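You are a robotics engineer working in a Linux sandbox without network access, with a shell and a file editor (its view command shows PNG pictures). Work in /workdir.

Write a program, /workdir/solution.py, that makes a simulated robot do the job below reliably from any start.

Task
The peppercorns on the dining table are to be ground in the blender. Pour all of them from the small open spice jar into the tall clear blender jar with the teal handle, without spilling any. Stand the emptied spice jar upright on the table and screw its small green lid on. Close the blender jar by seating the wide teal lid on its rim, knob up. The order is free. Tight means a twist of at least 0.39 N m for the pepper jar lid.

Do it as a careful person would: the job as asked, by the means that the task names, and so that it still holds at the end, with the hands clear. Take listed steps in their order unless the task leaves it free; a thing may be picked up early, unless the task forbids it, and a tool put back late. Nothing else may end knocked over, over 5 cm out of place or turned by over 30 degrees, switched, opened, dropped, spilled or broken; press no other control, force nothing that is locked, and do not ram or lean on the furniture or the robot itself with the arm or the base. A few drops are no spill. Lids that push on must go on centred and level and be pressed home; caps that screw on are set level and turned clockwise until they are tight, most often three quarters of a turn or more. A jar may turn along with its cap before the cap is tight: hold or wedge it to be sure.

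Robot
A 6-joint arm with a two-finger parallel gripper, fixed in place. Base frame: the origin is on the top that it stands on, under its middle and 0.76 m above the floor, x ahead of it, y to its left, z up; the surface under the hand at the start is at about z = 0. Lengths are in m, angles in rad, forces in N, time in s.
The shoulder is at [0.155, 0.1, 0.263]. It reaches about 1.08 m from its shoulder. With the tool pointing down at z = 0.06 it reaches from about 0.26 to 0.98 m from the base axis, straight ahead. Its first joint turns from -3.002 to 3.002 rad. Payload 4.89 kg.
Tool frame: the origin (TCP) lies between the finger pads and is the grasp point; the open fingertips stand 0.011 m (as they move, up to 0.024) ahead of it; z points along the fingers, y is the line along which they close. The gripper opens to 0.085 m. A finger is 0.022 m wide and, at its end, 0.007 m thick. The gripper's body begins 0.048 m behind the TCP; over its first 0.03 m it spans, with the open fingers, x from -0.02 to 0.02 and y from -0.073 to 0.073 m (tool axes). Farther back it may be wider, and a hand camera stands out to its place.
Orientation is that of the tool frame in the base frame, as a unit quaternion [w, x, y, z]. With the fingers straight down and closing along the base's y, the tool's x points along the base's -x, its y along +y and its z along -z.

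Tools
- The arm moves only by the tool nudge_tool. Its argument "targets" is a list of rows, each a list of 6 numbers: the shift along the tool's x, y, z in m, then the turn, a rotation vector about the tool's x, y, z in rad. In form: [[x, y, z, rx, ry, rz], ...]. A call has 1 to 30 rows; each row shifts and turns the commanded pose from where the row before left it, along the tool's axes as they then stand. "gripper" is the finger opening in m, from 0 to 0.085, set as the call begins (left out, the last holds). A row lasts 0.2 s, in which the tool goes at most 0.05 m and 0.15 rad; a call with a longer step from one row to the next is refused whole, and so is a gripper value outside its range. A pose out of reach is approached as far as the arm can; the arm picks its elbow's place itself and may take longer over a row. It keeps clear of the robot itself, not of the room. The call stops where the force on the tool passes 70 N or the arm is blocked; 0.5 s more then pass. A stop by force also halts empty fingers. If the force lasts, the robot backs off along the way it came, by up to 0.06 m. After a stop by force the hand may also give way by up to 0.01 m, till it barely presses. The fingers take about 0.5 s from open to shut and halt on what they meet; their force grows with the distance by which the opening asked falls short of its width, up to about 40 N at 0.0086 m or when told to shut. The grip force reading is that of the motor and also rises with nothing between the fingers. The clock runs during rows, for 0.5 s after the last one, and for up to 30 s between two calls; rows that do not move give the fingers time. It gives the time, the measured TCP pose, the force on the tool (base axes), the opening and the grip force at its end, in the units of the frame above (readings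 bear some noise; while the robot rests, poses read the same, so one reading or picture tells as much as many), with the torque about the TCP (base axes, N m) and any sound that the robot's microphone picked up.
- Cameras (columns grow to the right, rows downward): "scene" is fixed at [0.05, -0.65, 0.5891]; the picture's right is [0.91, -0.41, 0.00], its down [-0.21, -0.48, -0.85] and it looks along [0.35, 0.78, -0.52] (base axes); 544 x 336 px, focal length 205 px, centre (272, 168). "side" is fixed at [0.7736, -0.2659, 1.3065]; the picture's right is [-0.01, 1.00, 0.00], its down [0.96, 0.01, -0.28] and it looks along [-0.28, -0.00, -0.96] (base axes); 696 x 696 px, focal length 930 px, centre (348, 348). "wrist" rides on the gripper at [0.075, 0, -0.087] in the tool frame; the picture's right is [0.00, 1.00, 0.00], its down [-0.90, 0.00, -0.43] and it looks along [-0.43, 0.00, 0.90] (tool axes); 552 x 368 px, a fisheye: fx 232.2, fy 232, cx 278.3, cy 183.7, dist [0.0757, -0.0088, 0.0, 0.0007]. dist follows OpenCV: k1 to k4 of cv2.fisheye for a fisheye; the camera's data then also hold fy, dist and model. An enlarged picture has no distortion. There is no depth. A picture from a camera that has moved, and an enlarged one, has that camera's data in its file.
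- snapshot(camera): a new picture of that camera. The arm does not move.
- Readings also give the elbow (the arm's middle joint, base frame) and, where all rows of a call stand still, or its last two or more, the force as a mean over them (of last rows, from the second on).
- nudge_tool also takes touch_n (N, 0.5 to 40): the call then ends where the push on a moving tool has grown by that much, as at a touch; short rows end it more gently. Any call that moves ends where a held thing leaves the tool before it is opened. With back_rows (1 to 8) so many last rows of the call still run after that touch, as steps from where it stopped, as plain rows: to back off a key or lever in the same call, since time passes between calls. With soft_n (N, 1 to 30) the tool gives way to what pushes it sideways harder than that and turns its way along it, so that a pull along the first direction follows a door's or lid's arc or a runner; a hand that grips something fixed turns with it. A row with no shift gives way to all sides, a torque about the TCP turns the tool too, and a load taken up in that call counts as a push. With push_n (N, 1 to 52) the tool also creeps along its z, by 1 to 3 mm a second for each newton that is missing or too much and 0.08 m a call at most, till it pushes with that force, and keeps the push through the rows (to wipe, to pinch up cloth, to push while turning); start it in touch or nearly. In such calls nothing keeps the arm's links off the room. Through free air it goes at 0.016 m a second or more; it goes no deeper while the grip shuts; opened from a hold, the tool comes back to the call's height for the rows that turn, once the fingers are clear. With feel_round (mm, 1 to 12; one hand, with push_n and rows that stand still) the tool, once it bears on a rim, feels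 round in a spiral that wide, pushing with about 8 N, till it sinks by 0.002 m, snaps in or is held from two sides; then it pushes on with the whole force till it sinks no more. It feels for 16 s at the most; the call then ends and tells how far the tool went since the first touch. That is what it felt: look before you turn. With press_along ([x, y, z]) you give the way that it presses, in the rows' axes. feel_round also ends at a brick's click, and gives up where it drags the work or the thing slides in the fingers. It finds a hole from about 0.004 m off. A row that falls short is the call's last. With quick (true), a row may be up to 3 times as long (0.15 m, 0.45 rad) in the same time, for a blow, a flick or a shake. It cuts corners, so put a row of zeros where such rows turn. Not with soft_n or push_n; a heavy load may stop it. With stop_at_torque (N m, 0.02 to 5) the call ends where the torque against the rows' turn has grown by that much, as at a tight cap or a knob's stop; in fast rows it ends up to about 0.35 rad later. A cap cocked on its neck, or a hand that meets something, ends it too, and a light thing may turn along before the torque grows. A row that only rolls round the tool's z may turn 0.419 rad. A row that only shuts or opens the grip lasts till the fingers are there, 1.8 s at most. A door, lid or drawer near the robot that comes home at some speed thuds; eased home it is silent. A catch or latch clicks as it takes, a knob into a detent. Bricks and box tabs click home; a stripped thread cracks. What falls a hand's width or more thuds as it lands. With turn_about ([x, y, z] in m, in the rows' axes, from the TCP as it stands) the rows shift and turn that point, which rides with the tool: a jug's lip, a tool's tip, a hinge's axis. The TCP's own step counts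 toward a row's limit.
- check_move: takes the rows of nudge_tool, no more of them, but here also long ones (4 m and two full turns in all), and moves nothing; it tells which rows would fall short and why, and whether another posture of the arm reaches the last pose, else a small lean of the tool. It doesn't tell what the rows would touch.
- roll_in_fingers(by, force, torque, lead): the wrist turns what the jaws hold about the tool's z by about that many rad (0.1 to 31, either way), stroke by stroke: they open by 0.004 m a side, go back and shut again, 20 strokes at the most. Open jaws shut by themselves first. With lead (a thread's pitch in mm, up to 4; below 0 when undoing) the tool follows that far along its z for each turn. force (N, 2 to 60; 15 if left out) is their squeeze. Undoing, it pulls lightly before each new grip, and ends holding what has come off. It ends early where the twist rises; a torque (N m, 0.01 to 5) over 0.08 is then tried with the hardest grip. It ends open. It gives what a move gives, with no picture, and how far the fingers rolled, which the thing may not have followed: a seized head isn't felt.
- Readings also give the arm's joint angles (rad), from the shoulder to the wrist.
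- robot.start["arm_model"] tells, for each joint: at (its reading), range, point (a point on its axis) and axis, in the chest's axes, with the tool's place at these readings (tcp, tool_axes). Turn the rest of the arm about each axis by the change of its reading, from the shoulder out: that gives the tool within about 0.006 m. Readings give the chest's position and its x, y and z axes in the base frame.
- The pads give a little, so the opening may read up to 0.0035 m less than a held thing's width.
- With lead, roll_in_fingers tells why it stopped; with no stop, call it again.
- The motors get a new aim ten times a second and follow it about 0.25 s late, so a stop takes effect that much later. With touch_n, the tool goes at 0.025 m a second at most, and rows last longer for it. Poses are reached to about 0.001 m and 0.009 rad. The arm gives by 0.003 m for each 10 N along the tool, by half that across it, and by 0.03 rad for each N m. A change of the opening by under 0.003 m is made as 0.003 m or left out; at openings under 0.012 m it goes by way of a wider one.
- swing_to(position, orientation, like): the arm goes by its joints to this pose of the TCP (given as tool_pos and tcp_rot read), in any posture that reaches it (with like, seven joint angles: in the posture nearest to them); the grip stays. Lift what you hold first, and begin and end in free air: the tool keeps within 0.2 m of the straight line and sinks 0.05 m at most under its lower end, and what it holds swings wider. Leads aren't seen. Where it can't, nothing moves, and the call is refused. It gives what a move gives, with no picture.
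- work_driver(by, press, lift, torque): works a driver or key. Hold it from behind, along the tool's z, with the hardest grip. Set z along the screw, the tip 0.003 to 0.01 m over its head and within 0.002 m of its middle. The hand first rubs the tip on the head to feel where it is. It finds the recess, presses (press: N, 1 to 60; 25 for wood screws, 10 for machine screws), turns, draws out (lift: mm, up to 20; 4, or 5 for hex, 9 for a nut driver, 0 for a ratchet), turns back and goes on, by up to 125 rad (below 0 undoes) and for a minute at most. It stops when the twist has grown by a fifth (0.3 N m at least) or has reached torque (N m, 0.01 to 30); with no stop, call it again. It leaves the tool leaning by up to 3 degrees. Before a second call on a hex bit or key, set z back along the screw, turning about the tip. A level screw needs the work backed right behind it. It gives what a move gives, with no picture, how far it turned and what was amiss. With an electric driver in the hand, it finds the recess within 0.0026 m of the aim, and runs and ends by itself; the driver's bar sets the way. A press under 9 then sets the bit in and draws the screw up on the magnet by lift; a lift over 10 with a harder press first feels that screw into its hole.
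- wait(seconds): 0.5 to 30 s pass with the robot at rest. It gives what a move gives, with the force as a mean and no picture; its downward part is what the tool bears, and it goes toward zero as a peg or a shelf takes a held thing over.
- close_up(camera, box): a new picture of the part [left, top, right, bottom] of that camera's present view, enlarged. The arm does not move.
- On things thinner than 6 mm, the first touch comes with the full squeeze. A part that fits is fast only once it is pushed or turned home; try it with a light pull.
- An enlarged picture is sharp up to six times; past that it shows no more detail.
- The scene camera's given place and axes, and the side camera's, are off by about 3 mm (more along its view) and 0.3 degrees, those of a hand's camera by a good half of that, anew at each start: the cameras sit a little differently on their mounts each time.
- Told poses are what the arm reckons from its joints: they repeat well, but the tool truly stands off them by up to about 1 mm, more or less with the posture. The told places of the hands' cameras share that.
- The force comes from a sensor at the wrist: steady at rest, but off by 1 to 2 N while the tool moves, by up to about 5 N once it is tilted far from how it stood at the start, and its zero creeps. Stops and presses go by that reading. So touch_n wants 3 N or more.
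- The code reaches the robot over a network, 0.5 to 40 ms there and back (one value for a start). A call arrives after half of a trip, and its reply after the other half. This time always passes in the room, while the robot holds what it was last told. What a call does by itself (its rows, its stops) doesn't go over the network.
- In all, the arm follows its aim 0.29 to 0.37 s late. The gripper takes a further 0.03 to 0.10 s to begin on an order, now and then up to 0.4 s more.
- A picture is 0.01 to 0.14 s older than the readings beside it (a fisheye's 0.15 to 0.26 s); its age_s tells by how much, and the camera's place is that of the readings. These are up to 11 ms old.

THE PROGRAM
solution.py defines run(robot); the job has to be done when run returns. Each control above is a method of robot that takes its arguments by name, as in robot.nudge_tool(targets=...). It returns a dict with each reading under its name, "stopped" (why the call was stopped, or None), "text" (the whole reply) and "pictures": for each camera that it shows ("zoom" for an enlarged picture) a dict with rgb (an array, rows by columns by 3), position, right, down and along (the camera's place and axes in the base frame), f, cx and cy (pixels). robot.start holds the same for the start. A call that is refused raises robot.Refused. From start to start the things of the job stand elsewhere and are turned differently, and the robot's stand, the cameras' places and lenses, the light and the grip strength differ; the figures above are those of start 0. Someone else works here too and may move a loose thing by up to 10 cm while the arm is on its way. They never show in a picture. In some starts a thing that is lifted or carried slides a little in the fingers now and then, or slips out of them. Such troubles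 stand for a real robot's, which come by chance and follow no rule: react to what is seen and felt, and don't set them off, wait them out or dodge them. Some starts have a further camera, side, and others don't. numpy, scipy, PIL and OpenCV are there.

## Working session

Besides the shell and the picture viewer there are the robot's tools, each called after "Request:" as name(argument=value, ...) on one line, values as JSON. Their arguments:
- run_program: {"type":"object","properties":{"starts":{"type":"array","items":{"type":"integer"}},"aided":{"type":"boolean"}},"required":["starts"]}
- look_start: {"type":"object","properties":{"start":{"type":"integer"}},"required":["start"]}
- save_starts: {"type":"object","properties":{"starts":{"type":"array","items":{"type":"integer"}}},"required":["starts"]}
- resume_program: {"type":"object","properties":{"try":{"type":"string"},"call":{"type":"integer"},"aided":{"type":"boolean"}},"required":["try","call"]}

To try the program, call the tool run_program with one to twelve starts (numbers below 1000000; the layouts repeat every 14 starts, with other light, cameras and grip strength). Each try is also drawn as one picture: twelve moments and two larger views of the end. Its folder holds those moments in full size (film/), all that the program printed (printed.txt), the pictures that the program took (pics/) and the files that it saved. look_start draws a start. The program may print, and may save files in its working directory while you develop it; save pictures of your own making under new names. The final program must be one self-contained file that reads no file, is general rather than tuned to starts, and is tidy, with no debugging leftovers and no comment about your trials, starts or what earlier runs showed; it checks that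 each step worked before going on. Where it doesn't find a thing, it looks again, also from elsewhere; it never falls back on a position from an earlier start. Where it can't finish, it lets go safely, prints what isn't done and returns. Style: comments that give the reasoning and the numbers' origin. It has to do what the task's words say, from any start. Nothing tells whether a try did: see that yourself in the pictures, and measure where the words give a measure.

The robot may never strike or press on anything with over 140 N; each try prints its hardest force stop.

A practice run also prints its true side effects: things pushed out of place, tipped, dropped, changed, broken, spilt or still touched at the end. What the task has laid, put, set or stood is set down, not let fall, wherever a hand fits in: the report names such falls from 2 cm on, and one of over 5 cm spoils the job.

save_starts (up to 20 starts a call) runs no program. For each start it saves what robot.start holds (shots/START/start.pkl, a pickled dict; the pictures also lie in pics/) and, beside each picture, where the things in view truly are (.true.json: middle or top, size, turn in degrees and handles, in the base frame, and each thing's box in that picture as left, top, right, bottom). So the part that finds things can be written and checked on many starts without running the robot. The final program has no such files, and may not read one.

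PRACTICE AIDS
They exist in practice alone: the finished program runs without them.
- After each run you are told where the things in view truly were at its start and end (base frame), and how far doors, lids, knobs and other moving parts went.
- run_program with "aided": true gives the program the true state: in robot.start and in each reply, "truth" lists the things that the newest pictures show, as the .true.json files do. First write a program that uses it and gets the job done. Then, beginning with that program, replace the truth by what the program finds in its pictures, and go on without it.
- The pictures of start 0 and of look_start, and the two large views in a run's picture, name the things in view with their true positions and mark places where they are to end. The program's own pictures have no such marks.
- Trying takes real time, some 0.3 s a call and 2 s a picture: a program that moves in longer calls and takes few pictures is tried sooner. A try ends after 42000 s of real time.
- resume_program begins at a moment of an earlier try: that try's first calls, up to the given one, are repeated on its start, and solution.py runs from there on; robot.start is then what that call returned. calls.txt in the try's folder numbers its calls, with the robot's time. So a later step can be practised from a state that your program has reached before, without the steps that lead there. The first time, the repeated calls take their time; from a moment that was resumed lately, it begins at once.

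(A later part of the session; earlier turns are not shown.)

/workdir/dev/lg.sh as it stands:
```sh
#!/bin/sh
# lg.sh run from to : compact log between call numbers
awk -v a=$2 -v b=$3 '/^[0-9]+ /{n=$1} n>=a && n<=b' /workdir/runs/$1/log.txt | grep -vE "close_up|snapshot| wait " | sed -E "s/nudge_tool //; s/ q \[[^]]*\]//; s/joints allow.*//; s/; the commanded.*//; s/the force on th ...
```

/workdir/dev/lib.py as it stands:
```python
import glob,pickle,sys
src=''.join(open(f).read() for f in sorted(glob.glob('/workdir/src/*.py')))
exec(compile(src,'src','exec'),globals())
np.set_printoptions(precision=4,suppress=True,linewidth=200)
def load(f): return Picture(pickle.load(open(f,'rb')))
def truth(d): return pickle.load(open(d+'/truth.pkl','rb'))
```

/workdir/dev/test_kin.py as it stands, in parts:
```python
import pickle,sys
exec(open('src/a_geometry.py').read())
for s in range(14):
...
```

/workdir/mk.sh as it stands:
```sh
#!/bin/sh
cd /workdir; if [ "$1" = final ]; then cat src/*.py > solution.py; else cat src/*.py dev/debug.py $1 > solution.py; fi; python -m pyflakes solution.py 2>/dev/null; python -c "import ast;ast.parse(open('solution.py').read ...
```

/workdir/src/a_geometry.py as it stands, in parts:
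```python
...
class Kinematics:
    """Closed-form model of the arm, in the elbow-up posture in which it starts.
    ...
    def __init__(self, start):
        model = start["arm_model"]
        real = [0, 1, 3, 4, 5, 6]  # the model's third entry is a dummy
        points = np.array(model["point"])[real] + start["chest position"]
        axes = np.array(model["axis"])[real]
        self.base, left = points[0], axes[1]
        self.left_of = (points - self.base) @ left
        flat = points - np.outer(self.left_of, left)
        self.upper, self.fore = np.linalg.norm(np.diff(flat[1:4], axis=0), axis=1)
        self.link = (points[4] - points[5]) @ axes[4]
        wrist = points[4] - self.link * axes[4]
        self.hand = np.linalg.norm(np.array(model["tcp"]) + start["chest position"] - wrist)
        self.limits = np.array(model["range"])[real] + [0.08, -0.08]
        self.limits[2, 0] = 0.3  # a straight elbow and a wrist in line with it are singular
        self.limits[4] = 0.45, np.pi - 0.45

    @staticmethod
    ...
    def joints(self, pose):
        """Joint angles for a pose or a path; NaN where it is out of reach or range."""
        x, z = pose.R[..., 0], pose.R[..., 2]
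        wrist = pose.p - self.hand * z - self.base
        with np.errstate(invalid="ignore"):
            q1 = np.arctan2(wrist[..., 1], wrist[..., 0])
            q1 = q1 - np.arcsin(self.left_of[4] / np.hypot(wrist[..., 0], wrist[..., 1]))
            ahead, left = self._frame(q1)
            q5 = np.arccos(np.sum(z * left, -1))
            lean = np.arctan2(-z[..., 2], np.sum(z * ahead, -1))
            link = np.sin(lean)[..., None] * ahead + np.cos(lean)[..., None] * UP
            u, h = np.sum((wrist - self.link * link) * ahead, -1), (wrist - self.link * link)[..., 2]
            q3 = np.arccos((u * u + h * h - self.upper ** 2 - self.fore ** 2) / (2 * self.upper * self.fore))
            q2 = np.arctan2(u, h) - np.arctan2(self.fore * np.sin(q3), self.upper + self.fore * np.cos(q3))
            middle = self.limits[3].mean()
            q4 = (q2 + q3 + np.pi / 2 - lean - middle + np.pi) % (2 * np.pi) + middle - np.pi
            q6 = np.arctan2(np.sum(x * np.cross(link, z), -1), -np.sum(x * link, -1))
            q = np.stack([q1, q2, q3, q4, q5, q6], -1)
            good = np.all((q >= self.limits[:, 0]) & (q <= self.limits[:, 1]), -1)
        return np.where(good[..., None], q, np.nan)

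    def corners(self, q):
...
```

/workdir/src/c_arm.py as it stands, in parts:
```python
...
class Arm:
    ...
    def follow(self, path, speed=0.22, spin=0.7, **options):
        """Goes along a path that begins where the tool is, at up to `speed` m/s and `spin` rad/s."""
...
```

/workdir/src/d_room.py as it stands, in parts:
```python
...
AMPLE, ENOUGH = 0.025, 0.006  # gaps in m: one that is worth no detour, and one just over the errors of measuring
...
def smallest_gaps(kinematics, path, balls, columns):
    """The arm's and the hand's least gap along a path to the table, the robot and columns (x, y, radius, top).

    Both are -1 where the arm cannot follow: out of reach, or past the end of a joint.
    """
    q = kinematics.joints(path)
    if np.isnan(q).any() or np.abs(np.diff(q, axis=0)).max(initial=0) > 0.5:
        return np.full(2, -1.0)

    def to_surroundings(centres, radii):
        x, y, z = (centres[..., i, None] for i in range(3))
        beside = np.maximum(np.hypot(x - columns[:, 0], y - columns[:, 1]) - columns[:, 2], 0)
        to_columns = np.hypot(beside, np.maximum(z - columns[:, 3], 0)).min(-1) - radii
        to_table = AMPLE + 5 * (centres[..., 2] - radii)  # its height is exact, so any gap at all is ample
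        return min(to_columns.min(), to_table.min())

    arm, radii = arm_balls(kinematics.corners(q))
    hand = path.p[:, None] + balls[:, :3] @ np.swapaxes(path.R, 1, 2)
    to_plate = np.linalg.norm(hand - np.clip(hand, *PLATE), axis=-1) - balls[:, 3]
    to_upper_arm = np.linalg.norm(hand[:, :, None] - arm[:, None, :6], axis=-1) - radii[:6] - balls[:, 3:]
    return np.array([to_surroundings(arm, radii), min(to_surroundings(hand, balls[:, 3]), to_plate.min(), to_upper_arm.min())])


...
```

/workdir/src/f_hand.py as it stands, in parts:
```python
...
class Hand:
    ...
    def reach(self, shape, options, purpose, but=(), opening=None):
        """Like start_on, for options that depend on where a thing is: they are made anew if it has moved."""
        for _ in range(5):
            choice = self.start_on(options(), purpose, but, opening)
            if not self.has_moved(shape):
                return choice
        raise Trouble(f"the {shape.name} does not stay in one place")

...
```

```bash
cd /workdir && python - <<'EOF'
exec(open('/workdir/dev/lib.py').read())
start = pickle.load(open('/workdir/shots/12/start.pkl','rb'))
print(np.array(start['arm_model']['range'])); k=Kinematics(start); print(k.limits, k.left_of, k.upper, k.fore, k.link, k.hand, k.base)
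EOF
grep -h " q \[" runs/01[0-7]*/log.txt runs/00[789]*/log.txt | python -c "
import sys,re,numpy as np
q=[]
for l in sys.stdin:
    m=re.search(r' q \[([^]]*)\]',l); q.append([float(x) for x in m.group(1).split()]+['out of reach' in l])
q=np.array(q); np.set_printoptions(suppress=True,precision=2,linewidth=200); print(q.min(0),q.max(0)); print(q[q[:,7]>0]); print(q[np.argsort(-q[:,3])][:12])
"
```

```text
[[-2.9671  2.9671]
 [-1.6581  1.9548]
 [ 0.      0.    ]
 [ 0.0349  2.8623]
 [-1.1519  4.7648]
 [-2.9671  2.9671]
 [-3.0543  3.0543]]
[[-2.8871  2.8871]
 [-1.5781  1.8748]
 [ 0.3     2.7823]
 [-1.0719  4.6848]
 [ 0.45    2.6916]
 [-2.9743  2.9743]] [0.    0.138 0.007 0.007 0.134 0.134] 0.4249878761989994 0.3920600428927933 0.09995490000000003 0.24204002489361834 [0.0599 0.     0.2629]
[-1.6  -0.75  0.    0.7   0.45  1.05 -2.96  0.  ] [0.53 1.18 0.   2.79 3.02 2.63 2.96 1.  ]
[[-1.6   0.22  0.    2.79  3.02  1.57  1.81  1.  ]
 [-1.47  0.21  0.    2.79  2.99  1.57  1.67  1.  ]]
[[-1.6   0.22  0.    2.79  3.02  1.57  1.81  0.  ]
 [-1.6   0.22  0.    2.79  3.02  1.57  1.81  1.  ]
 [-1.6   0.22  0.    2.79  3.02  1.57  1.81  0.  ]
 [-1.46  0.21  0.    2.79  3.    1.57 -0.41  0.  ]
 [-1.46  0.21  0.    2.79  3.    1.57 -0.41  0.  ]
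 [-1.47  0.2   0.    2.79  2.99  1.57  1.67  0.  ]
 [-1.47  0.21  0.    2.79  2.99  1.57  1.67  0.  ]
 [-1.47  0.21  0.    2.79  2.99  1.57  1.67  1.  ]
 [-1.41  0.26  0.    2.76  3.02  1.57 -0.1   0.  ]
 [-1.41  0.26  0.    2.76  3.02  1.57 -0.1   0.  ]
 [-1.41  0.26  0.    2.76  3.02  1.57 -0.1   0.  ]
 [-1.47 -0.03  0.    2.76  2.73  1.57  1.67  0.  ]]
```

```bash
cd /workdir && cat > dev/sub.py <<'EOF'
def sub(f, a, b):
    f = '/workdir/' + f
    s = open(f).read(); assert s.count(a) == 1, (f, a, s.count(a)); open(f, 'w').write(s.replace(a, b))
EOF
python - <<'EOF'
exec(open('/workdir/dev/sub.py').read())
sub('src/a_geometry.py', '''        self.limits = np.array(model["range"])[real] + [0.08, -0.08]
        self.limits[2, 0] = 0.3  # a straight elbow and a wrist in line with it are singular
        self.limits[4] = 0.45, np.pi - 0.45
''', '''        self.limits = np.array(model["range"])[real]
        self.limits[2] = 0.25, 2.79  # a straight elbow is singular; folded further, the arm meets itself
        self.limits[4] = 0.38, np.pi - 0.38  # so is a tool in line with the elbow's axis
''')
sub('src/a_geometry.py', '''NaN where it is out of reach or range."""''', '''NaN where it is out of reach."""''')
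sub('src/a_geometry.py', '''            q = np.stack([q1, q2, q3, q4, q5, q6], -1)
            good = np.all((q >= self.limits[:, 0]) & (q <= self.limits[:, 1]), -1)
        return np.where(good[..., None], q, np.nan)
''', '''        return np.stack([q1, q2, q3, q4, q5, q6], -1)
''')
sub('src/d_room.py', '''    """The arm's and the hand's least gap along a path to the table, the robot and columns (x, y, radius, top).

    Both are -1 where the arm cannot follow: out of reach, or past the end of a joint.
    """''', '''    """The least gaps along a path: the arm's and the hand's to the table, the robot and columns
    (x, y, radius, top), and the joints' to their ends. All are -1 where the arm cannot follow.
    """''')
sub('src/d_room.py', "np.full(2, -1.0)", "np.full(3, -1.0)")
sub('src/d_room.py', '''    return np.array([to_surroundings(arm, radii), min(to_surroundings(hand, balls[:, 3]), to_plate.min(), to_upper_arm.min())])
''', '''    to_ends = np.minimum(q - kinematics.limits[:, 0], kinematics.limits[:, 1] - q).min()
    return np.array([to_surroundings(arm, radii),
                     min(to_surroundings(hand, balls[:, 3]), to_plate.min(), to_upper_arm.min()),
                     ENOUGH + 0.5 * (to_ends - 0.07)])  # 0.07 rad leaves room to correct an aim by 15 mm
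''')
EOF
./mk.sh
```

```text
1274 solution.py
```

Request:
run_program(starts=[28,29,30,31,32,33,34,35,36,37,38,39])

```text
start 28: the program ran to its end; ended at 1140 s after 3216 calls; force stops 0; side effects: pepper jar tipped; picture: runs/018_start28/film.png
truly, at the start (base frame, m): pepper jar middle [0.396, -0.359, 0.049], turned -67.0 degrees; blender jar middle [0.328, -0.024, 0.095], turned 8.0 degrees; dining table top [0.304, -0.332, 0.0], turned 135.0 degrees; blender lid middle [0.09, -0.288, 0.022], turned -129.0 degrees; blender jar rim top [0.303, -0.028, 0.19], turned 8.0 degrees
truly, at the end (base frame, m): pepper jar middle [0.37, -0.275, 0.034], turned -150.0 degrees; blender jar middle [0.328, -0.024, 0.095], turned 8.0 degrees; dining table top [0.304, -0.332, 0.0], turned 135.0 degrees; blender lid middle [0.301, -0.028, 0.204], turned -159.0 degrees; blender jar rim top [0.303, -0.028, 0.19], turned 8.0 degrees; pepper jar lid middle [0.348, -0.236, 0.034], turned -150.0 degrees
Mishap: the closed spice jar is not standing where it was.
Mishap: no camera shows the closed spice jar.
Mishap: no camera shows the closed spice jar.
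Mishap: the green lid does not come tight.
Mishap: no camera shows the closed spice jar.
Mishap: no camera shows the closed spice jar.
Mishap: no camera shows the closed spice jar.
Mishap: no camera shows the closed spice jar.
Not done: screwing the spice jar shut.

start 29: the program ran to its end; ended at 178 s after 132 calls; force stops 0; side effects: none; picture: runs/018_start29/film.png
truly, at the start (base frame, m): pepper jar middle [0.409, -0.437, 0.049], turned 135.0 degrees; blender jar middle [0.408, -0.051, 0.095], turned -7.0 degrees; dining table top [0.304, -0.332, 0.0], turned 135.0 degrees; blender lid middle [0.279, -0.357, 0.022], turned -175.0 degrees; blender jar rim top [0.383, -0.047, 0.19], turned -7.0 degrees
truly, at the end (base frame, m): pepper jar middle [0.418, -0.432, 0.049], turned 108.0 degrees; blender jar middle [0.408, -0.051, 0.095], turned -7.0 degrees; dining table top [0.304, -0.332, 0.0], turned 135.0 degrees; blender lid middle [0.383, -0.048, 0.204], turned -159.0 degrees; blender jar rim top [0.383, -0.047, 0.19], turned -7.0 degrees; pepper jar lid middle [0.418, -0.432, 0.094], turned -147.0 degrees

start 30: the program ran to its end; ended at 196 s after 151 calls; force stops 0; side effects: none; picture: runs/018_start30/film.png
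truly, at the start (base frame, m): pepper jar middle [0.431, -0.342, 0.049], turned 171.0 degrees; blender jar middle [0.358, 0.029, 0.095], turned 64.0 degrees; dining table top [0.339, -0.297, 0.0], turned 135.0 degrees; blender lid middle [0.217, -0.285, 0.022], turned 68.0 degrees; blender jar rim top [0.347, 0.006, 0.19], turned 64.0 degrees
truly, at the end (base frame, m): pepper jar middle [0.432, -0.348, 0.049], turned 145.0 degrees; blender jar middle [0.358, 0.029, 0.095], turned 64.0 degrees; dining table top [0.339, -0.297, 0.0], turned 135.0 degrees; blender lid middle [0.346, 0.008, 0.204], turned 98.0 degrees; blender jar rim top [0.347, 0.006, 0.19], turned 64.0 degrees; pepper jar lid middle [0.432, -0.348, 0.094], turned -151.0 degrees
Mishap: the arm stopped: stopped in row 5: the held thing left the tool; the commanded pose is now the measured one.

start 31: the program ran to its end; ended at 178 s after 138 calls; force stops 0; side effects: none; picture: runs/018_start31/film.png
truly, at the start (base frame, m): pepper jar middle [0.419, -0.433, 0.049], turned 176.0 degrees; blender jar middle [0.399, -0.076, 0.095], turned 91.0 degrees; dining table top [0.339, -0.297, 0.0], turned 135.0 degrees; blender lid middle [0.203, -0.309, 0.022], turned 36.0 degrees; blender jar rim top [0.4, -0.101, 0.19], turned 91.0 degrees
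truly, at the end (base frame, m): pepper jar middle [0.415, -0.435, 0.049], turned 83.0 degrees; blender jar middle [0.399, -0.076, 0.095], turned 91.0 degrees; dining table top [0.339, -0.297, 0.0], turned 135.0 degrees; blender lid middle [0.401, -0.101, 0.204], turned 51.0 degrees; blender jar rim top [0.4, -0.101, 0.19], turned 91.0 degrees; pepper jar lid middle [0.415, -0.435, 0.094], turned -140.0 degrees

start 32: the program ran to its end; ended at 202 s after 137 calls; force stops 0; side effects: none; picture: runs/018_start32/film.png
truly, at the start (base frame, m): pepper jar middle [0.426, -0.371, 0.049], turned -174.0 degrees; blender jar middle [0.418, -0.007, 0.095], turned -141.0 degrees; dining table top [0.339, -0.297, 0.0], turned 135.0 degrees; blender lid middle [0.219, -0.229, 0.022], turned 49.0 degrees; blender jar rim top [0.438, 0.009, 0.19], turned -141.0 degrees
truly, at the end (base frame, m): pepper jar middle [0.435, -0.359, 0.049], turned 95.0 degrees; blender jar middle [0.418, -0.007, 0.095], turned -141.0 degrees; dining table top [0.339, -0.297, 0.0], turned 135.0 degrees; blender lid middle [0.438, 0.007, 0.204], turned 49.0 degrees; blender jar rim top [0.438, 0.009, 0.19], turned -141.0 degrees; pepper jar lid middle [0.435, -0.359, 0.094], turned 145.0 degrees

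start 33: the program ran to its end; ended at 199 s after 149 calls; force stops 0; side effects: none; picture: runs/018_start33/film.png
truly, at the start (base frame, m): pepper jar middle [0.453, -0.375, 0.049], turned 88.0 degrees; blender jar middle [0.409, -0.004, 0.095], turned 160.0 degrees; dining table top [0.304, -0.332, 0.0], turned 135.0 degrees; blender lid middle [0.222, -0.274, 0.022], turned 137.0 degrees; blender jar rim top [0.433, -0.013, 0.19], turned 160.0 degrees
truly, at the end (base frame, m): pepper jar middle [0.459, -0.382, 0.049], turned 51.0 degrees; blender jar middle [0.409, -0.004, 0.095], turned 160.0 degrees; dining table top [0.304, -0.332, 0.0], turned 135.0 degrees; blender lid middle [0.433, -0.012, 0.204], turned 152.0 degrees; blender jar rim top [0.433, -0.013, 0.19], turned 160.0 degrees; pepper jar lid middle [0.459, -0.382, 0.094], turned -147.0 degrees
Mishap: the arm stopped: stopped in row 1: the held thing left the tool; the commanded pose is now the measured one.

start 34: the program ran to its end; ended at 163 s after 122 calls; force stops 0; side effects: none; picture: runs/018_start34/film.png
truly, at the start (base frame, m): pepper jar middle [0.298, -0.411, 0.049], turned 54.0 degrees; blender jar middle [0.334, -0.152, 0.095], turned 24.0 degrees; dining table top [0.304, -0.332, 0.0], turned 135.0 degrees; blender lid middle [0.143, -0.3, 0.022], turned -140.0 degrees; blender jar rim top [0.31, -0.162, 0.19], turned 24.0 degrees
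truly, at the end (base frame, m): pepper jar middle [0.296, -0.413, 0.049], turned 43.0 degrees; blender jar middle [0.334, -0.152, 0.095], turned 24.0 degrees; dining table top [0.304, -0.332, 0.0], turned 135.0 degrees; blender lid middle [0.313, -0.163, 0.204], turned -111.0 degrees; blender jar rim top [0.31, -0.162, 0.19], turned 24.0 degrees; pepper jar lid middle [0.296, -0.413, 0.094], turned -147.0 degrees

start 35: the program ran to its end; ended at 168 s after 131 calls; force stops 0; side effects: none; picture: runs/018_start35/film.png
truly, at the start (base frame, m): pepper jar middle [0.462, -0.397, 0.049], turned -10.0 degrees; blender jar middle [0.395, -0.047, 0.095], turned -26.0 degrees; dining table top [0.304, -0.332, 0.0], turned 135.0 degrees; blender lid middle [0.281, -0.349, 0.022], turned 150.0 degrees; blender jar rim top [0.372, -0.035, 0.19], turned -26.0 degrees
truly, at the end (base frame, m): pepper jar middle [0.409, -0.481, 0.049], turned -148.0 degrees; blender jar middle [0.395, -0.047, 0.095], turned -26.0 degrees; dining table top [0.304, -0.332, 0.0], turned 135.0 degrees; blender lid middle [0.37, -0.036, 0.204], turned -164.0 degrees; blender jar rim top [0.372, -0.035, 0.19], turned -26.0 degrees

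start 36: the program ran to its end; ended at 172 s after 138 calls; force stops 0; side effects: none; picture: runs/018_start36/film.png
truly, at the start (base frame, m): pepper jar middle [0.398, -0.435, 0.049], turned 148.0 degrees; blender jar middle [0.366, -0.173, 0.095], turned -23.0 degrees; dining table top [0.339, -0.297, 0.0], turned 135.0 degrees; blender lid middle [0.221, -0.317, 0.022], turned -72.0 degrees; blender jar rim top [0.343, -0.163, 0.19], turned -23.0 degrees
truly, at the end (base frame, m): pepper jar middle [0.401, -0.439, 0.049], turned 126.0 degrees; blender jar middle [0.366, -0.173, 0.095], turned -22.0 degrees; dining table top [0.339, -0.297, 0.0], turned 135.0 degrees; blender lid middle [0.344, -0.164, 0.204], turned -72.0 degrees; blender jar rim top [0.343, -0.163, 0.19], turned -22.0 degrees; pepper jar lid middle [0.401, -0.439, 0.094], turned -146.0 degrees

start 37: the program ran to its end; ended at 238 s after 196 calls; force stops 0; side effects: none; picture: runs/018_start37/film.png
truly, at the start (base frame, m): pepper jar middle [0.41, -0.371, 0.049], turned -12.0 degrees; blender jar middle [0.503, -0.1, 0.095], turned 33.0 degrees; dining table top [0.304, -0.332, 0.0], turned 135.0 degrees; blender lid middle [0.23, -0.301, 0.022], turned 142.0 degrees; blender jar rim top [0.482, -0.114, 0.19], turned 33.0 degrees
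truly, at the end (base frame, m): pepper jar middle [0.411, -0.375, 0.049], turned -37.0 degrees; blender jar middle [0.503, -0.1, 0.095], turned 33.0 degrees; dining table top [0.304, -0.332, 0.0], turned 135.0 degrees; blender lid middle [0.482, -0.114, 0.204], turned 150.0 degrees; blender jar rim top [0.482, -0.114, 0.19], turned 33.0 degrees; pepper jar lid middle [0.411, -0.375, 0.094], turned -144.0 degrees
Mishap: the arm stopped: stopped in row 7: the held thing left the tool; the commanded pose is now the measured one.
Mishap: the arm stopped: stopped in row 6: the held thing left the tool; the commanded pose is now the measured one.
Mishap: the arm stopped: stopped in row 6: the held thing left the tool; the commanded pose is now the measured one.

start 38: the program ran to its end; ended at 226 s after 172 calls; force stops 0; side effects: blender lid was dropped, not set down; picture: runs/018_start38/film.png
truly, at the start (base frame, m): pepper jar middle [0.395, -0.37, 0.049], turned 76.0 degrees; blender jar middle [0.308, -0.077, 0.095], turned -69.0 degrees; dining table top [0.304, -0.332, 0.0], turned 135.0 degrees; blender lid middle [0.146, -0.298, 0.022], turned 148.0 degrees; blender jar rim top [0.299, -0.053, 0.19], turned -69.0 degrees
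truly, at the end (base frame, m): pepper jar middle [0.394, -0.37, 0.049], turned 49.0 degrees; blender jar middle [0.308, -0.077, 0.095], turned -69.0 degrees; dining table top [0.304, -0.332, 0.0], turned 135.0 degrees; blender lid middle [0.299, -0.053, 0.204], turned -161.0 degrees; blender jar rim top [0.299, -0.053, 0.19], turned -69.0 degrees; pepper jar lid middle [0.394, -0.37, 0.094], turned -134.0 degrees
Mishap: the arm stopped: stopped in row 7: the held thing left the tool; the commanded pose is now the measured one.
Mishap: the arm stopped: stopped in row 24: the held thing left the tool; the commanded pose is now the measured one.

start 39: the program ran to its end; ended at 170 s after 132 calls; force stops 0; side effects: none; picture: runs/018_start39/film.png
truly, at the start (base frame, m): pepper jar middle [0.472, -0.339, 0.049], turned 104.0 degrees; blender jar middle [0.446, -0.034, 0.095], turned -156.0 degrees; dining table top [0.339, -0.297, 0.0], turned 135.0 degrees; blender lid middle [0.216, -0.281, 0.022], turned -9.0 degrees; blender jar rim top [0.469, -0.023, 0.19], turned -156.0 degrees
truly, at the end (base frame, m): pepper jar middle [0.473, -0.397, 0.049], turned 83.0 degrees; blender jar middle [0.446, -0.034, 0.095], turned -156.0 degrees; dining table top [0.339, -0.297, 0.0], turned 135.0 degrees; blender lid middle [0.47, -0.023, 0.204], turned 21.0 degrees; blender jar rim top [0.469, -0.023, 0.19], turned -156.0 degrees; pepper jar lid middle [0.473, -0.397, 0.094], turned -145.0 degrees
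```

```bash
cd /workdir; grep -n TROUBLE runs/018_start28/log.txt | head -3; dev/lg.sh 018_start28 58 112
```

```text
141:NOTE TROUBLE the closed spice jar is not standing where it was
309:NOTE TROUBLE no camera shows the closed spice jar
1072:NOTE TROUBLE no camera shows the closed spice jar
58 t=71.8 {'touch_n': 6, 'n': 10} p [0.4814, -0.5104, 0.0193] F [-0.2, -0.3, 0.1] T [0.04, -0.04, 0.02] w 0.0792 
 FIT green lid guess [ 0.4813 -0.51 0. ] -> [ 0.4813 -0.5099 -0.0017] tilt 0.0 share 0.99
61 t=75.2 {'gripper': 0.0, 'n': 3} p [0.4814, -0.5104, 0.0198] F [-0.2, -0.2, -0.2] T [0.03, -0.03, 0.01] w 0.062 
62 t=76.4 {'n': 2} p [0.4814, -0.5106, 0.0496] F [-0.2, -0.4, -0.4] T [0.06, -0.04, -0.03] w 0.062 
 FIT green lid guess [ 0.4815 -0.5107 0.0302] -> [ 0.4816 -0.5101 0.0273] tilt 0.9 share 0.89
65 t=79.3 {'n': 5} p [0.4459, -0.4102, 0.1387] F [-0.1, -0.3, 0.0] T [0.04, -0.02, -0.01] w 0.062 
NOTE chose put on the green lid 2.3561 gap [0.0256 0.0865 0.1538]
 FIT spice jar guess [ 0.3967 -0.3596 0. ] -> [ 0.3965 -0.3596 -0.0028] tilt 0.0 share 1.00
 FIT green lid guess [ 0.4462 -0.4093 0.1178] -> [ 0.4461 -0.4097 0.1158] tilt 0.6 share 0.91
69 t=81.9 {'n': 3} p [0.3971, -0.3598, 0.1387] F [-0.4, -0.4, -0.3] T [0.05, -0.09, -0.01] w 0.062 
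70 t=85.1 {'touch_n': 4, 'n': 20} p [0.3965, -0.3599, 0.1181] F [0.0, 0.0, 1.0] T [0.01, -0.03, 0.01] w 0.062 stopped in row 14: TOUCH
71 t=86.3 {'n': 2} p [0.3964, -0.3597, 0.1377] F [-0.6, -0.3, 0.1] T [0.03, -0.11, -0.02] w 0.062 
 FIT green lid guess [ 0.3963 -0.3593 0.1177] -> [ 0.3965 -0.3595 0.115 ] tilt 0.3 share 0.91
74 t=88.3 {'n': 1} p [0.3974, -0.36, 0.1386] F [-0.6, 0.1, -0.1] T [-0.01, -0.09, -0.01] w 0.062 
75 t=92.4 {'touch_n': 4, 'n': 20} p [0.3972, -0.3597, 0.1096] F [-0.5, -0.1, 0.9] T [0.01, -0.07, 0.0] w 0.062 stopped in row 18: TOUCH
76 t=93.9 {'push_n': 18, 'n': 4} p [0.3972, -0.3601, 0.1095] F [-3.1, 3.3, 16.6] T [0.12, -0.09, 0.02] w 0.062 
77 t=100.7 {'push_n': 18, 'stop_at_torque': 0.15, 'turn_about': [-0.0001, 0.0002, 0.0198], 'n': 30} p [0.3985, -0.3612, 0.1076] F [-1.1, -1.8, 16.8] T [0.12, 0.05, 0.06] w 0.062 
78 t=102.6 {'gripper': 0.085, 'n': 3} p [0.3985, -0.3612, 0.1076] F [-0.4, 0.0, 0.0] T [-0.01, -0.07, 0.0] w 0.085 
79 t=104.2 {'n': 4} p [0.3975, -0.3595, 0.1598] F [-0.2, -0.2, -0.3] T [0.04, -0.05, -0.02] w 0.085 
80 t=105.5 {'gripper': 0.085, 'n': 3} p [0.3976, -0.3597, 0.1599] F [-0.3, -0.1, -0.1] T [0.02, -0.05, -0.02] w 0.085 
81 t=110.8 {'n': 22} p [0.3974, -0.3595, 0.1643] F [-0.1, -0.3, 0.1] T [0.05, -0.02, -0.01] w 0.085 
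NOTE chose tighten the green lid ((2.3561), 3.0) gap [0.0264 0.0383 0.1525]
 FIT closed spice jar guess [ 0.3965 -0.3596 0. ] -> [ 0.4004 -0.3627 -0.0019] tilt 0.0 share 1.00
84 t=113.7 {'touch_n': 6, 'n': 5} p [0.4008, -0.3625, 0.1403] F [-0.4, -0.1, 0.4] T [0.02, -0.06, 0.01] w 0.085 
 FIT closed spice jar guess [ 0.4004 -0.3627 0. ] -> [ 0.4004 -0.3628 -0.0018] tilt 0.0 share 1.00
87 t=117.5 {'touch_n': 6, 'n': 10} p [0.3998, -0.3631, 0.0953] F [0.1, -0.6, 0.3] T [0.09, -0.01, 0.0] w 0.085 
 FIT closed spice jar guess [ 0.4004 -0.3628 0. ] -> [ 0.4005 -0.3626 -0.0016] tilt 0.0 share 1.00
90 t=123.8 {'touch_n': 4, 'n': 26} p [0.4005, -0.3633, 0.0556] F [-0.1, -0.3, 0.4] T [0.04, -0.05, 0.0] w 0.085 stopped in row 23: TOUCH
91 t=126.2 {'push_n': 52, 'n': 8} p [0.4013, -0.3648, 0.0543] F [-2.9, 7.8, 49.9] T [0.09, -0.17, 0.05] w 0.0877 
92 t=127.3 {'n': 2} p [0.4014, -0.365, 0.0543] F [-3.6, 8.6, 55.0] T [0.14, -0.2, 0.02] w 0.0877 
93 t=128.4 {'n': 2} p [0.4015, -0.3652, 0.0542] F [-3.9, 9.8, 57.7] T [0.09, -0.19, 0.02] w 0.0877 
94 t=129.6 {'n': 2} p [0.4017, -0.3656, 0.0542] F [-4.5, 10.6, 63.1] T [0.14, -0.21, 0.02] w 0.0877 
95 t=134.5 {'stop_at_torque': 0.46, 'n': 30} p [0.4021, -0.3666, 0.0535] F [-0.1, 0.8, 6.2] T [0.08, 0.03, -0.07] w 0.0874 stopped in row 21: the torque grew by the amount asked
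96 t=136.1 {'n': 4} p [0.4015, -0.366, 0.1021] F [0.1, -0.1, -0.5] T [0.0, 0.02, -0.01] w 0.0862 
97 t=137.6 {'n': 4} p [0.4019, -0.3663, 0.1646] F [-0.3, -0.2, -0.2] T [0.02, -0.05, -0.02] w 0.085 
 FIT closed spice jar guess [ 0.4005 -0.3626 0. ] -> [ 0.4005 -0.3626 0. ] tilt 0.0 share 0.00
 FIT closed spice jar guess [ 0.4005 -0.3626 0. ] -> [ 0.3969 -0.3561 0.0058] tilt 0.0 share 0.09
 FIT closed spice jar guess [ 0.4005 -0.3626 0. ] -> [ 0.39 -0.3651 0.0036] tilt 0.0 share 0.01
NOTE TROUBLE the closed spice jar is not standing where it was
102 t=140.3 {'gripper': 0.085, 'n': 3} p [0.4019, -0.3664, 0.1645] F [-0.3, 0.0, -0.2] T [-0.01, -0.05, -0.03] w 0.085 
103 t=141.4 {'n': 2} p [0.4017, -0.3661, 0.1949] F [0.3, -0.2, -0.3] T [0.03, 0.03, -0.02] w 0.085 
104 t=145.0 {'n': 14} p [0.3803, -0.2206, 0.4799] F [-0.1, -0.2, -0.3] T [0.03, -0.02, -0.01] w 0.085 
 FIT teal lid guess [ 0.0896 -0.2831 0. ] -> [ 0.0898 -0.2875 -0.0036] tilt 0.0 share 0.82
 FIT closed spice jar guess [ 0.4005 -0.3626 0. ] -> [ 0.4005 -0.3626 0. ] tilt 0.0 share 0.00
 FIT closed spice jar guess [ 0.4005 -0.3626 0. ] -> [ 0.402 -0.3576 0.0034] tilt 0.0 share 0.08
 FIT closed spice jar guess [ 0.4005 -0.3626 0. ] -> [ 0.4005 -0.3626 0. ] tilt 0.0 share 0.00
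```

```bash
cd /workdir && grep -n TROUBLE runs/018_start38/log.txt | head; dev/lg.sh 018_start38 112 175
```

```text
151:NOTE TROUBLE the arm stopped: stopped in row 7: the held thing left the tool; the commanded pose is now the measured one
185:NOTE TROUBLE the arm stopped: stopped in row 24: the held thing left the tool; the commanded pose is now the measured one
112 t=157.2 {'n': 9} p [0.3803, -0.2201, 0.4807] F [-0.2, 0.0, -0.6] T [0.02, -0.02, 0.01] w 0.0853 
 FIT teal lid guess [ 0.188 -0.296 0. ] -> [ 0.1861 -0.297 -0.0025] tilt 0.0 share 0.99
 FIT closed spice jar guess [ 0.3945 -0.3713 0. ] -> [ 0.3926 -0.369 -0.0036] tilt 0.0 share 1.00
 FIT blender jar guess [ 0.2957 -0.0531 0. ] -> [ 0.2977 -0.0511 -0.0015] tilt 0.0 share 0.50
120 t=161.3 {'gripper': 0.06, 'n': 3} p [0.3801, -0.2201, 0.4803] F [-0.2, 0.2, -0.2] T [-0.02, -0.02, 0.0] w 0.06 
121 t=164.1 {'n': 10} p [0.2388, -0.2952, 0.1092] F [-1.9, 0.5, 0.3] T [-0.05, -0.21, 0.05] w 0.06 
NOTE chose take the teal lid ((3.1415), (0.9599)) gap [0.0274 0.0553 0.1471]
 FIT teal lid guess [ 0.1867 -0.2964 0. ] -> [ 0.1851 -0.2975 -0.0011] tilt 0.0 share 0.89
124 t=167.4 {'touch_n': 6, 'n': 8} p [0.2184, -0.2983, 0.0816] F [-1.5, 1.0, 0.4] T [-0.12, -0.17, 0.09] w 0.06 
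 FIT teal lid guess [ 0.1851 -0.2975 0. ] -> [ 0.1851 -0.2973 -0.0012] tilt 0.0 share 0.84
127 t=171.2 {'touch_n': 6, 'n': 10} p [0.1915, -0.2972, 0.0435] F [-1.0, 0.2, -0.4] T [-0.02, -0.05, 0.02] w 0.06 
 FIT teal lid guess [ 0.1851 -0.2973 0. ] -> [ 0.185 -0.2974 -0.0012] tilt 0.0 share 0.62
130 t=173.7 {'gripper': 0.0, 'n': 3} p [0.1917, -0.2972, 0.0437] F [-1.2, 0.4, -0.3] T [-0.13, -0.05, 0.06] w 0.0357 
131 t=174.8 {'n': 2} p [0.1916, -0.297, 0.0733] F [-1.4, 0.4, -1.4] T [-0.04, -0.06, 0.04] w 0.0357 
 FIT teal lid guess [ 0.1846 -0.2973 0.0291] -> [ 0.1852 -0.2959 0.0283] tilt 0.8 share 0.57
134 t=182.0 {'n': 24} p [0.5613, 0.0933, 0.2545] F [-2.2, 1.5, -0.4] T [-0.22, -0.19, 0.23] w 0.0 stopped in row 24: the held thing left the tool
NOTE TROUBLE the arm stopped: stopped in row 24: the held thing left the tool
135 t=183.8 {'gripper': 0.085, 'n': 3} p [0.5612, 0.0932, 0.2545] F [-2.3, 1.4, -0.5] T [-0.23, -0.21, 0.25] w 0.0853 
136 t=184.8 {'n': 2} p [0.5613, 0.0933, 0.2848] F [-1.7, 1.0, -0.8] T [-0.18, -0.11, 0.17] w 0.0853 
137 t=188.7 {'n': 16} p [0.381, -0.2204, 0.4813] F [-0.4, 0.0, -0.5] T [0.01, -0.04, 0.01] w 0.0853 
 FIT teal lid guess [0.563 0.091 0. ] -> [ 0.56 0.0893 -0.0044] tilt 0.0 share 0.92
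 FIT closed spice jar guess [ 0.3923 -0.3677 0. ] -> [ 0.3927 -0.3692 -0.0033] tilt 0.0 share 1.00
 FIT blender jar guess [ 0.2978 -0.0514 0. ] -> [ 0.2979 -0.0514 -0.0014] tilt 0.0 share 0.48
145 t=192.4 {'gripper': 0.06, 'n': 3} p [0.3812, -0.2202, 0.481] F [-0.3, 0.1, -0.2] T [0.0, -0.02, 0.01] w 0.0603 
146 t=195.5 {'n': 12} p [0.5557, 0.0885, 0.1215] F [0.3, 0.0, 0.1] T [0.01, 0.03, 0.03] w 0.0603 
NOTE chose take the teal lid ((3.1415), (1.5707)) gap [0.0668 0.131 0.289 ]
 FIT teal lid guess [0.5583 0.0873 0. ] -> [ 0.5587 0.0872 -0.0028] tilt 0.0 share 0.97
149 t=198.7 {'touch_n': 6, 'n': 7} p [0.5587, 0.0867, 0.0862] F [0.1, 0.7, -0.2] T [-0.09, 0.03, 0.02] w 0.0603 
 FIT teal lid guess [0.5587 0.0872 0. ] -> [ 0.5589 0.0876 -0.0025] tilt 0.0 share 0.88
152 t=202.2 {'touch_n': 6, 'n': 9} p [0.559, 0.088, 0.0411] F [-0.7, 0.1, 0.4] T [0.0, -0.09, 0.02] w 0.0603 
 FIT teal lid guess [0.5589 0.0876 0. ] -> [ 0.5588 0.0876 -0.0024] tilt 0.0 share 0.86
155 t=204.8 {'gripper': 0.0, 'n': 3} p [0.5591, 0.0879, 0.0413] F [-0.6, 0.2, 0.8] T [-0.03, -0.07, 0.0] w 0.0357 
156 t=205.8 {'n': 2} p [0.559, 0.0878, 0.0712] F [0.2, -0.1, -0.4] T [0.02, 0.02, 0.01] w 0.0357 
 FIT teal lid guess [0.5589 0.0877 0.0292] -> [0.5588 0.089 0.0274] tilt 0.1 share 0.84
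159 t=209.1 {'n': 7} p [0.4798, 0.084, 0.2512] F [-0.1, -0.2, -0.9] T [0.05, -0.01, 0.0] w 0.0357 
NOTE chose put on the teal lid 2.6179 gap [0.0688 0.02 0.1069]
 FIT blender jar guess [ 0.298 -0.0517 0. ] -> [ 0.2979 -0.0524 -0.0019] tilt 0.0 share 0.78
 FIT teal lid guess [0.4806 0.0853 0.2096] -> [0.4808 0.0849 0.207 ] tilt 0.4 share 0.82
163 t=212.5 {'n': 8} p [0.2981, -0.0518, 0.2518] F [0.2, 0.2, -1.3] T [-0.02, 0.05, 0.01] w 0.0357 
164 t=216.5 {'touch_n': 4, 'n': 19} p [0.2988, -0.0528, 0.2233] F [0.2, 0.1, 0.8] T [-0.05, 0.06, 0.02] w 0.0357 stopped in row 17: TOUCH
165 t=217.4 {'n': 1} p [0.2983, -0.0527, 0.2232] F [-1.9, 2.6, 12.0] T [-0.22, 0.19, 0.08] w 0.0357 
166 t=219.2 {'gripper': 0.06, 'n': 3} p [0.2983, -0.0527, 0.2232] F [0.4, 0.2, -0.2] T [-0.02, 0.08, 0.03] w 0.0603 
167 t=220.9 {'n': 5} p [0.2985, -0.0528, 0.2994] F [-0.4, 0.4, -0.2] T [-0.05, -0.03, 0.01] w 0.0603 
 FIT teal lid guess [ 0.2994 -0.052 0.1819] -> [ 0.2986 -0.0517 0.1793] tilt 0.0 share 0.94
170 t=223.4 {'gripper': 0.085, 'n': 3} p [0.2984, -0.0528, 0.2995] F [-0.3, 0.3, -0.2] T [-0.04, -0.03, 0.01] w 0.0853 
171 t=224.4 {'n': 2} p [0.2984, -0.0526, 0.3298] F [-0.2, 0.3, -0.7] T [-0.04, -0.03, 0.0] w 0.0853 
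172 t=226.3 {'n': 6} p [0.3809, -0.2197, 0.4798] F [-0.5, 1.0, 0.0] T [-0.14, -0.06, 0.01] w 0.0853 
NOTE end calls 172 real 402
```

```bash
cd /workdir && for s in 30 33 37 38; do echo "== $s"; grep -vE "close_up|snapshot| wait " runs/018_start$s/log.txt | grep -B4 -A0 "TROUBLE" | grep -v TROUBLE | sed -E "s/nudge_tool //; s/ q \[[^]]*\]//; s/joints allow.*//; s/; the commanded.*//; s/ +/ /g" | cut -c1-190; done
```

```text
== 30
60 t=73.6 {'gripper': 0.0, 'n': 3} p [0.5156, -0.4736, 0.0194] F [0.6, -0.1, 0.3] T [0.01, 0.09, 0.04] w 0.0624 
61 t=74.8 {'n': 2} p [0.5156, -0.4739, 0.0491] F [0.1, 0.4, -0.3] T [-0.08, 0.02, 0.02] w 0.0624 
 FIT green lid guess [ 0.5156 -0.4739 0.0296] -> [ 0.5164 -0.4745 0.0326] tilt 1.2 share 0.91
64 t=77.3 {'n': 7} p [0.5107, -0.4571, 0.1385] F [0.3, 0.3, 0.1] T [-0.05, 0.08, 0.03] w 0.0 stopped in row 5: the held thing left the tool
--
117 t=148.2 {'n': 2} p [0.4315, -0.3474, 0.0542] F [-5.1, 7.9, 58.5] T [-0.38, -0.1, 0.02] w 0.0883 
118 t=149.3 {'n': 2} p [0.4316, -0.3475, 0.054] F [-5.9, 9.0, 64.5] T [-0.38, -0.1, 0.03] w 0.0883 
119 t=154.0 {'stop_at_torque': 0.46, 'n': 30} p [0.4324, -0.3483, 0.0538] F [-0.8, -0.3, 5.4] T [0.14, -0.03, 0.02] w 0.0867 stopped in row 20: the torque grew by the amount asked
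120 t=155.0 {'n': 4} p [0.4317, -0.3474, 0.084] F [0.0, 0.8, -0.4] T [-0.12, 0.01, -0.01] w 0.0851 stopped in row 3: the held thing left the tool
== 33
89 t=122.5 {'n': 2} p [0.4532, -0.3761, 0.054] F [-6.6, 8.9, 62.0] T [-0.08, -0.16, 0.04] w 0.088 
90 t=127.1 {'stop_at_torque': 0.46, 'n': 30} p [0.4533, -0.3771, 0.0536] F [-0.4, 0.8, 4.6] T [0.12, 0.04, -0.04] w 0.0868 stopped in row 19: the torque grew by the amount asked
91 t=128.5 {'n': 4} p [0.4532, -0.3768, 0.1027] F [-0.1, -0.5, -0.5] T [0.06, -0.01, -0.01] w 0.0851 
92 t=129.3 {'n': 4} p [0.453, -0.377, 0.1147] F [0.3, 0.0, -0.4] T [-0.02, 0.05, -0.02] w 0.0851 stopped in row 1: the held thing left the tool
--
115 t=156.3 {'n': 2} p [0.4582, -0.3816, 0.0527] F [-5.2, 7.1, 53.7] T [-0.13, -0.12, 0.0] w 0.0884 
116 t=157.4 {'n': 2} p [0.4584, -0.3819, 0.0526] F [-5.7, 7.9, 59.1] T [-0.12, -0.09, 0.01] w 0.0884 
117 t=158.6 {'stop_at_torque': 0.46, 'n': 30} p [0.4596, -0.3834, 0.0536] F [-1.1, 1.7, 5.6] T [-0.07, -0.01, -0.02] w 0.0871 stopped in row 3: the torque grew by the amount asked
118 t=159.6 {'n': 4} p [0.4595, -0.3834, 0.0867] F [-0.3, 0.0, -0.2] T [0.0, -0.02, -0.01] w 0.0851 stopped in row 3: the held thing left the tool
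== 37
104 t=140.8 {'gripper': 0.0, 'n': 3} p [0.2309, -0.2995, 0.0422] F [-0.1, 0.1, -0.1] T [-0.02, -0.02, 0.02] w 0.036 
105 t=141.8 {'n': 2} p [0.2308, -0.299, 0.0717] F [0.1, 0.1, -1.1] T [-0.02, 0.01, 0.0] w 0.036 
 FIT teal lid guess [ 0.2308 -0.2989 0.0298] -> [ 0.2309 -0.2988 0.0316] tilt 0.4 share 0.83
108 t=144.9 {'n': 14} p [0.2349, -0.2997, 0.2448] F [-0.8, -0.1, -0.5] T [0.03, -0.12, 0.01] w 0.0 stopped in row 7: the held thing left the tool
--
129 t=167.6 {'gripper': 0.0, 'n': 3} p [0.2303, -0.2978, 0.0423] F [-0.5, 0.6, 0.9] T [-0.04, -0.15, 0.03] w 0.036 
130 t=168.7 {'n': 2} p [0.2303, -0.2975, 0.0718] F [-0.5, 0.2, -1.0] T [-0.03, -0.07, 0.0] w 0.036 
 FIT teal lid guess [ 0.2304 -0.2975 0.0299] -> [ 0.2301 -0.2979 0.031 ] tilt 0.4 share 0.84
133 t=171.6 {'n': 8} p [0.3119, -0.2981, 0.2009] F [-0.4, 0.3, -0.3] T [-0.04, -0.08, 0.0] w 0.0 stopped in row 6: the held thing left the tool
--
154 t=192.7 {'gripper': 0.0, 'n': 3} p [0.2886, -0.3011, 0.0415] F [-0.4, 0.0, 0.1] T [-0.02, -0.06, 0.02] w 0.0356 
155 t=193.8 {'n': 2} p [0.2885, -0.3008, 0.0708] F [-0.1, 0.6, -1.1] T [-0.1, -0.02, 0.0] w 0.0356 
 FIT teal lid guess [ 0.2886 -0.3011 0.0289] -> [ 0.2883 -0.3007 0.0311] tilt 0.1 share 0.84
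158 t=196.6 {'n': 7} p [0.2966, -0.269, 0.1988] F [-0.5, 0.5, 0.1] T [-0.05, -0.09, 0.01] w 0.0 stopped in row 6: the held thing left the tool
== 38
105 t=147.2 {'gripper': 0.0, 'n': 3} p [0.1528, -0.2969, 0.0421] F [-1.3, 0.8, -0.9] T [-0.04, 0.05, 0.07] w 0.0357 
106 t=148.6 {'n': 4} p [0.1927, -0.2966, 0.0722] F [-1.8, 1.0, -1.6] T [-0.11, -0.02, 0.11] w 0.0357 
 FIT teal lid guess [ 0.1838 -0.2966 0.0297] -> [ 0.1827 -0.2955 0.0294] tilt 1.4 share 0.59
109 t=151.9 {'n': 26} p [0.2004, -0.286, 0.2518] F [-1.7, 0.8, -1.2] T [-0.09, 0.01, 0.07] w 0.0 stopped in row 7: the held thing left the tool
--
130 t=173.7 {'gripper': 0.0, 'n': 3} p [0.1917, -0.2972, 0.0437] F [-1.2, 0.4, -0.3] T [-0.13, -0.05, 0.06] w 0.0357 
131 t=174.8 {'n': 2} p [0.1916, -0.297, 0.0733] F [-1.4, 0.4, -1.4] T [-0.04, -0.06, 0.04] w 0.0357 
 FIT teal lid guess [ 0.1846 -0.2973 0.0291] -> [ 0.1852 -0.2959 0.0283] tilt 0.8 share 0.57
134 t=182.0 {'n': 24} p [0.5613, 0.0933, 0.2545] F [-2.2, 1.5, -0.4] T [-0.22, -0.19, 0.23] w 0.0 stopped in row 24: the held thing left the tool
```

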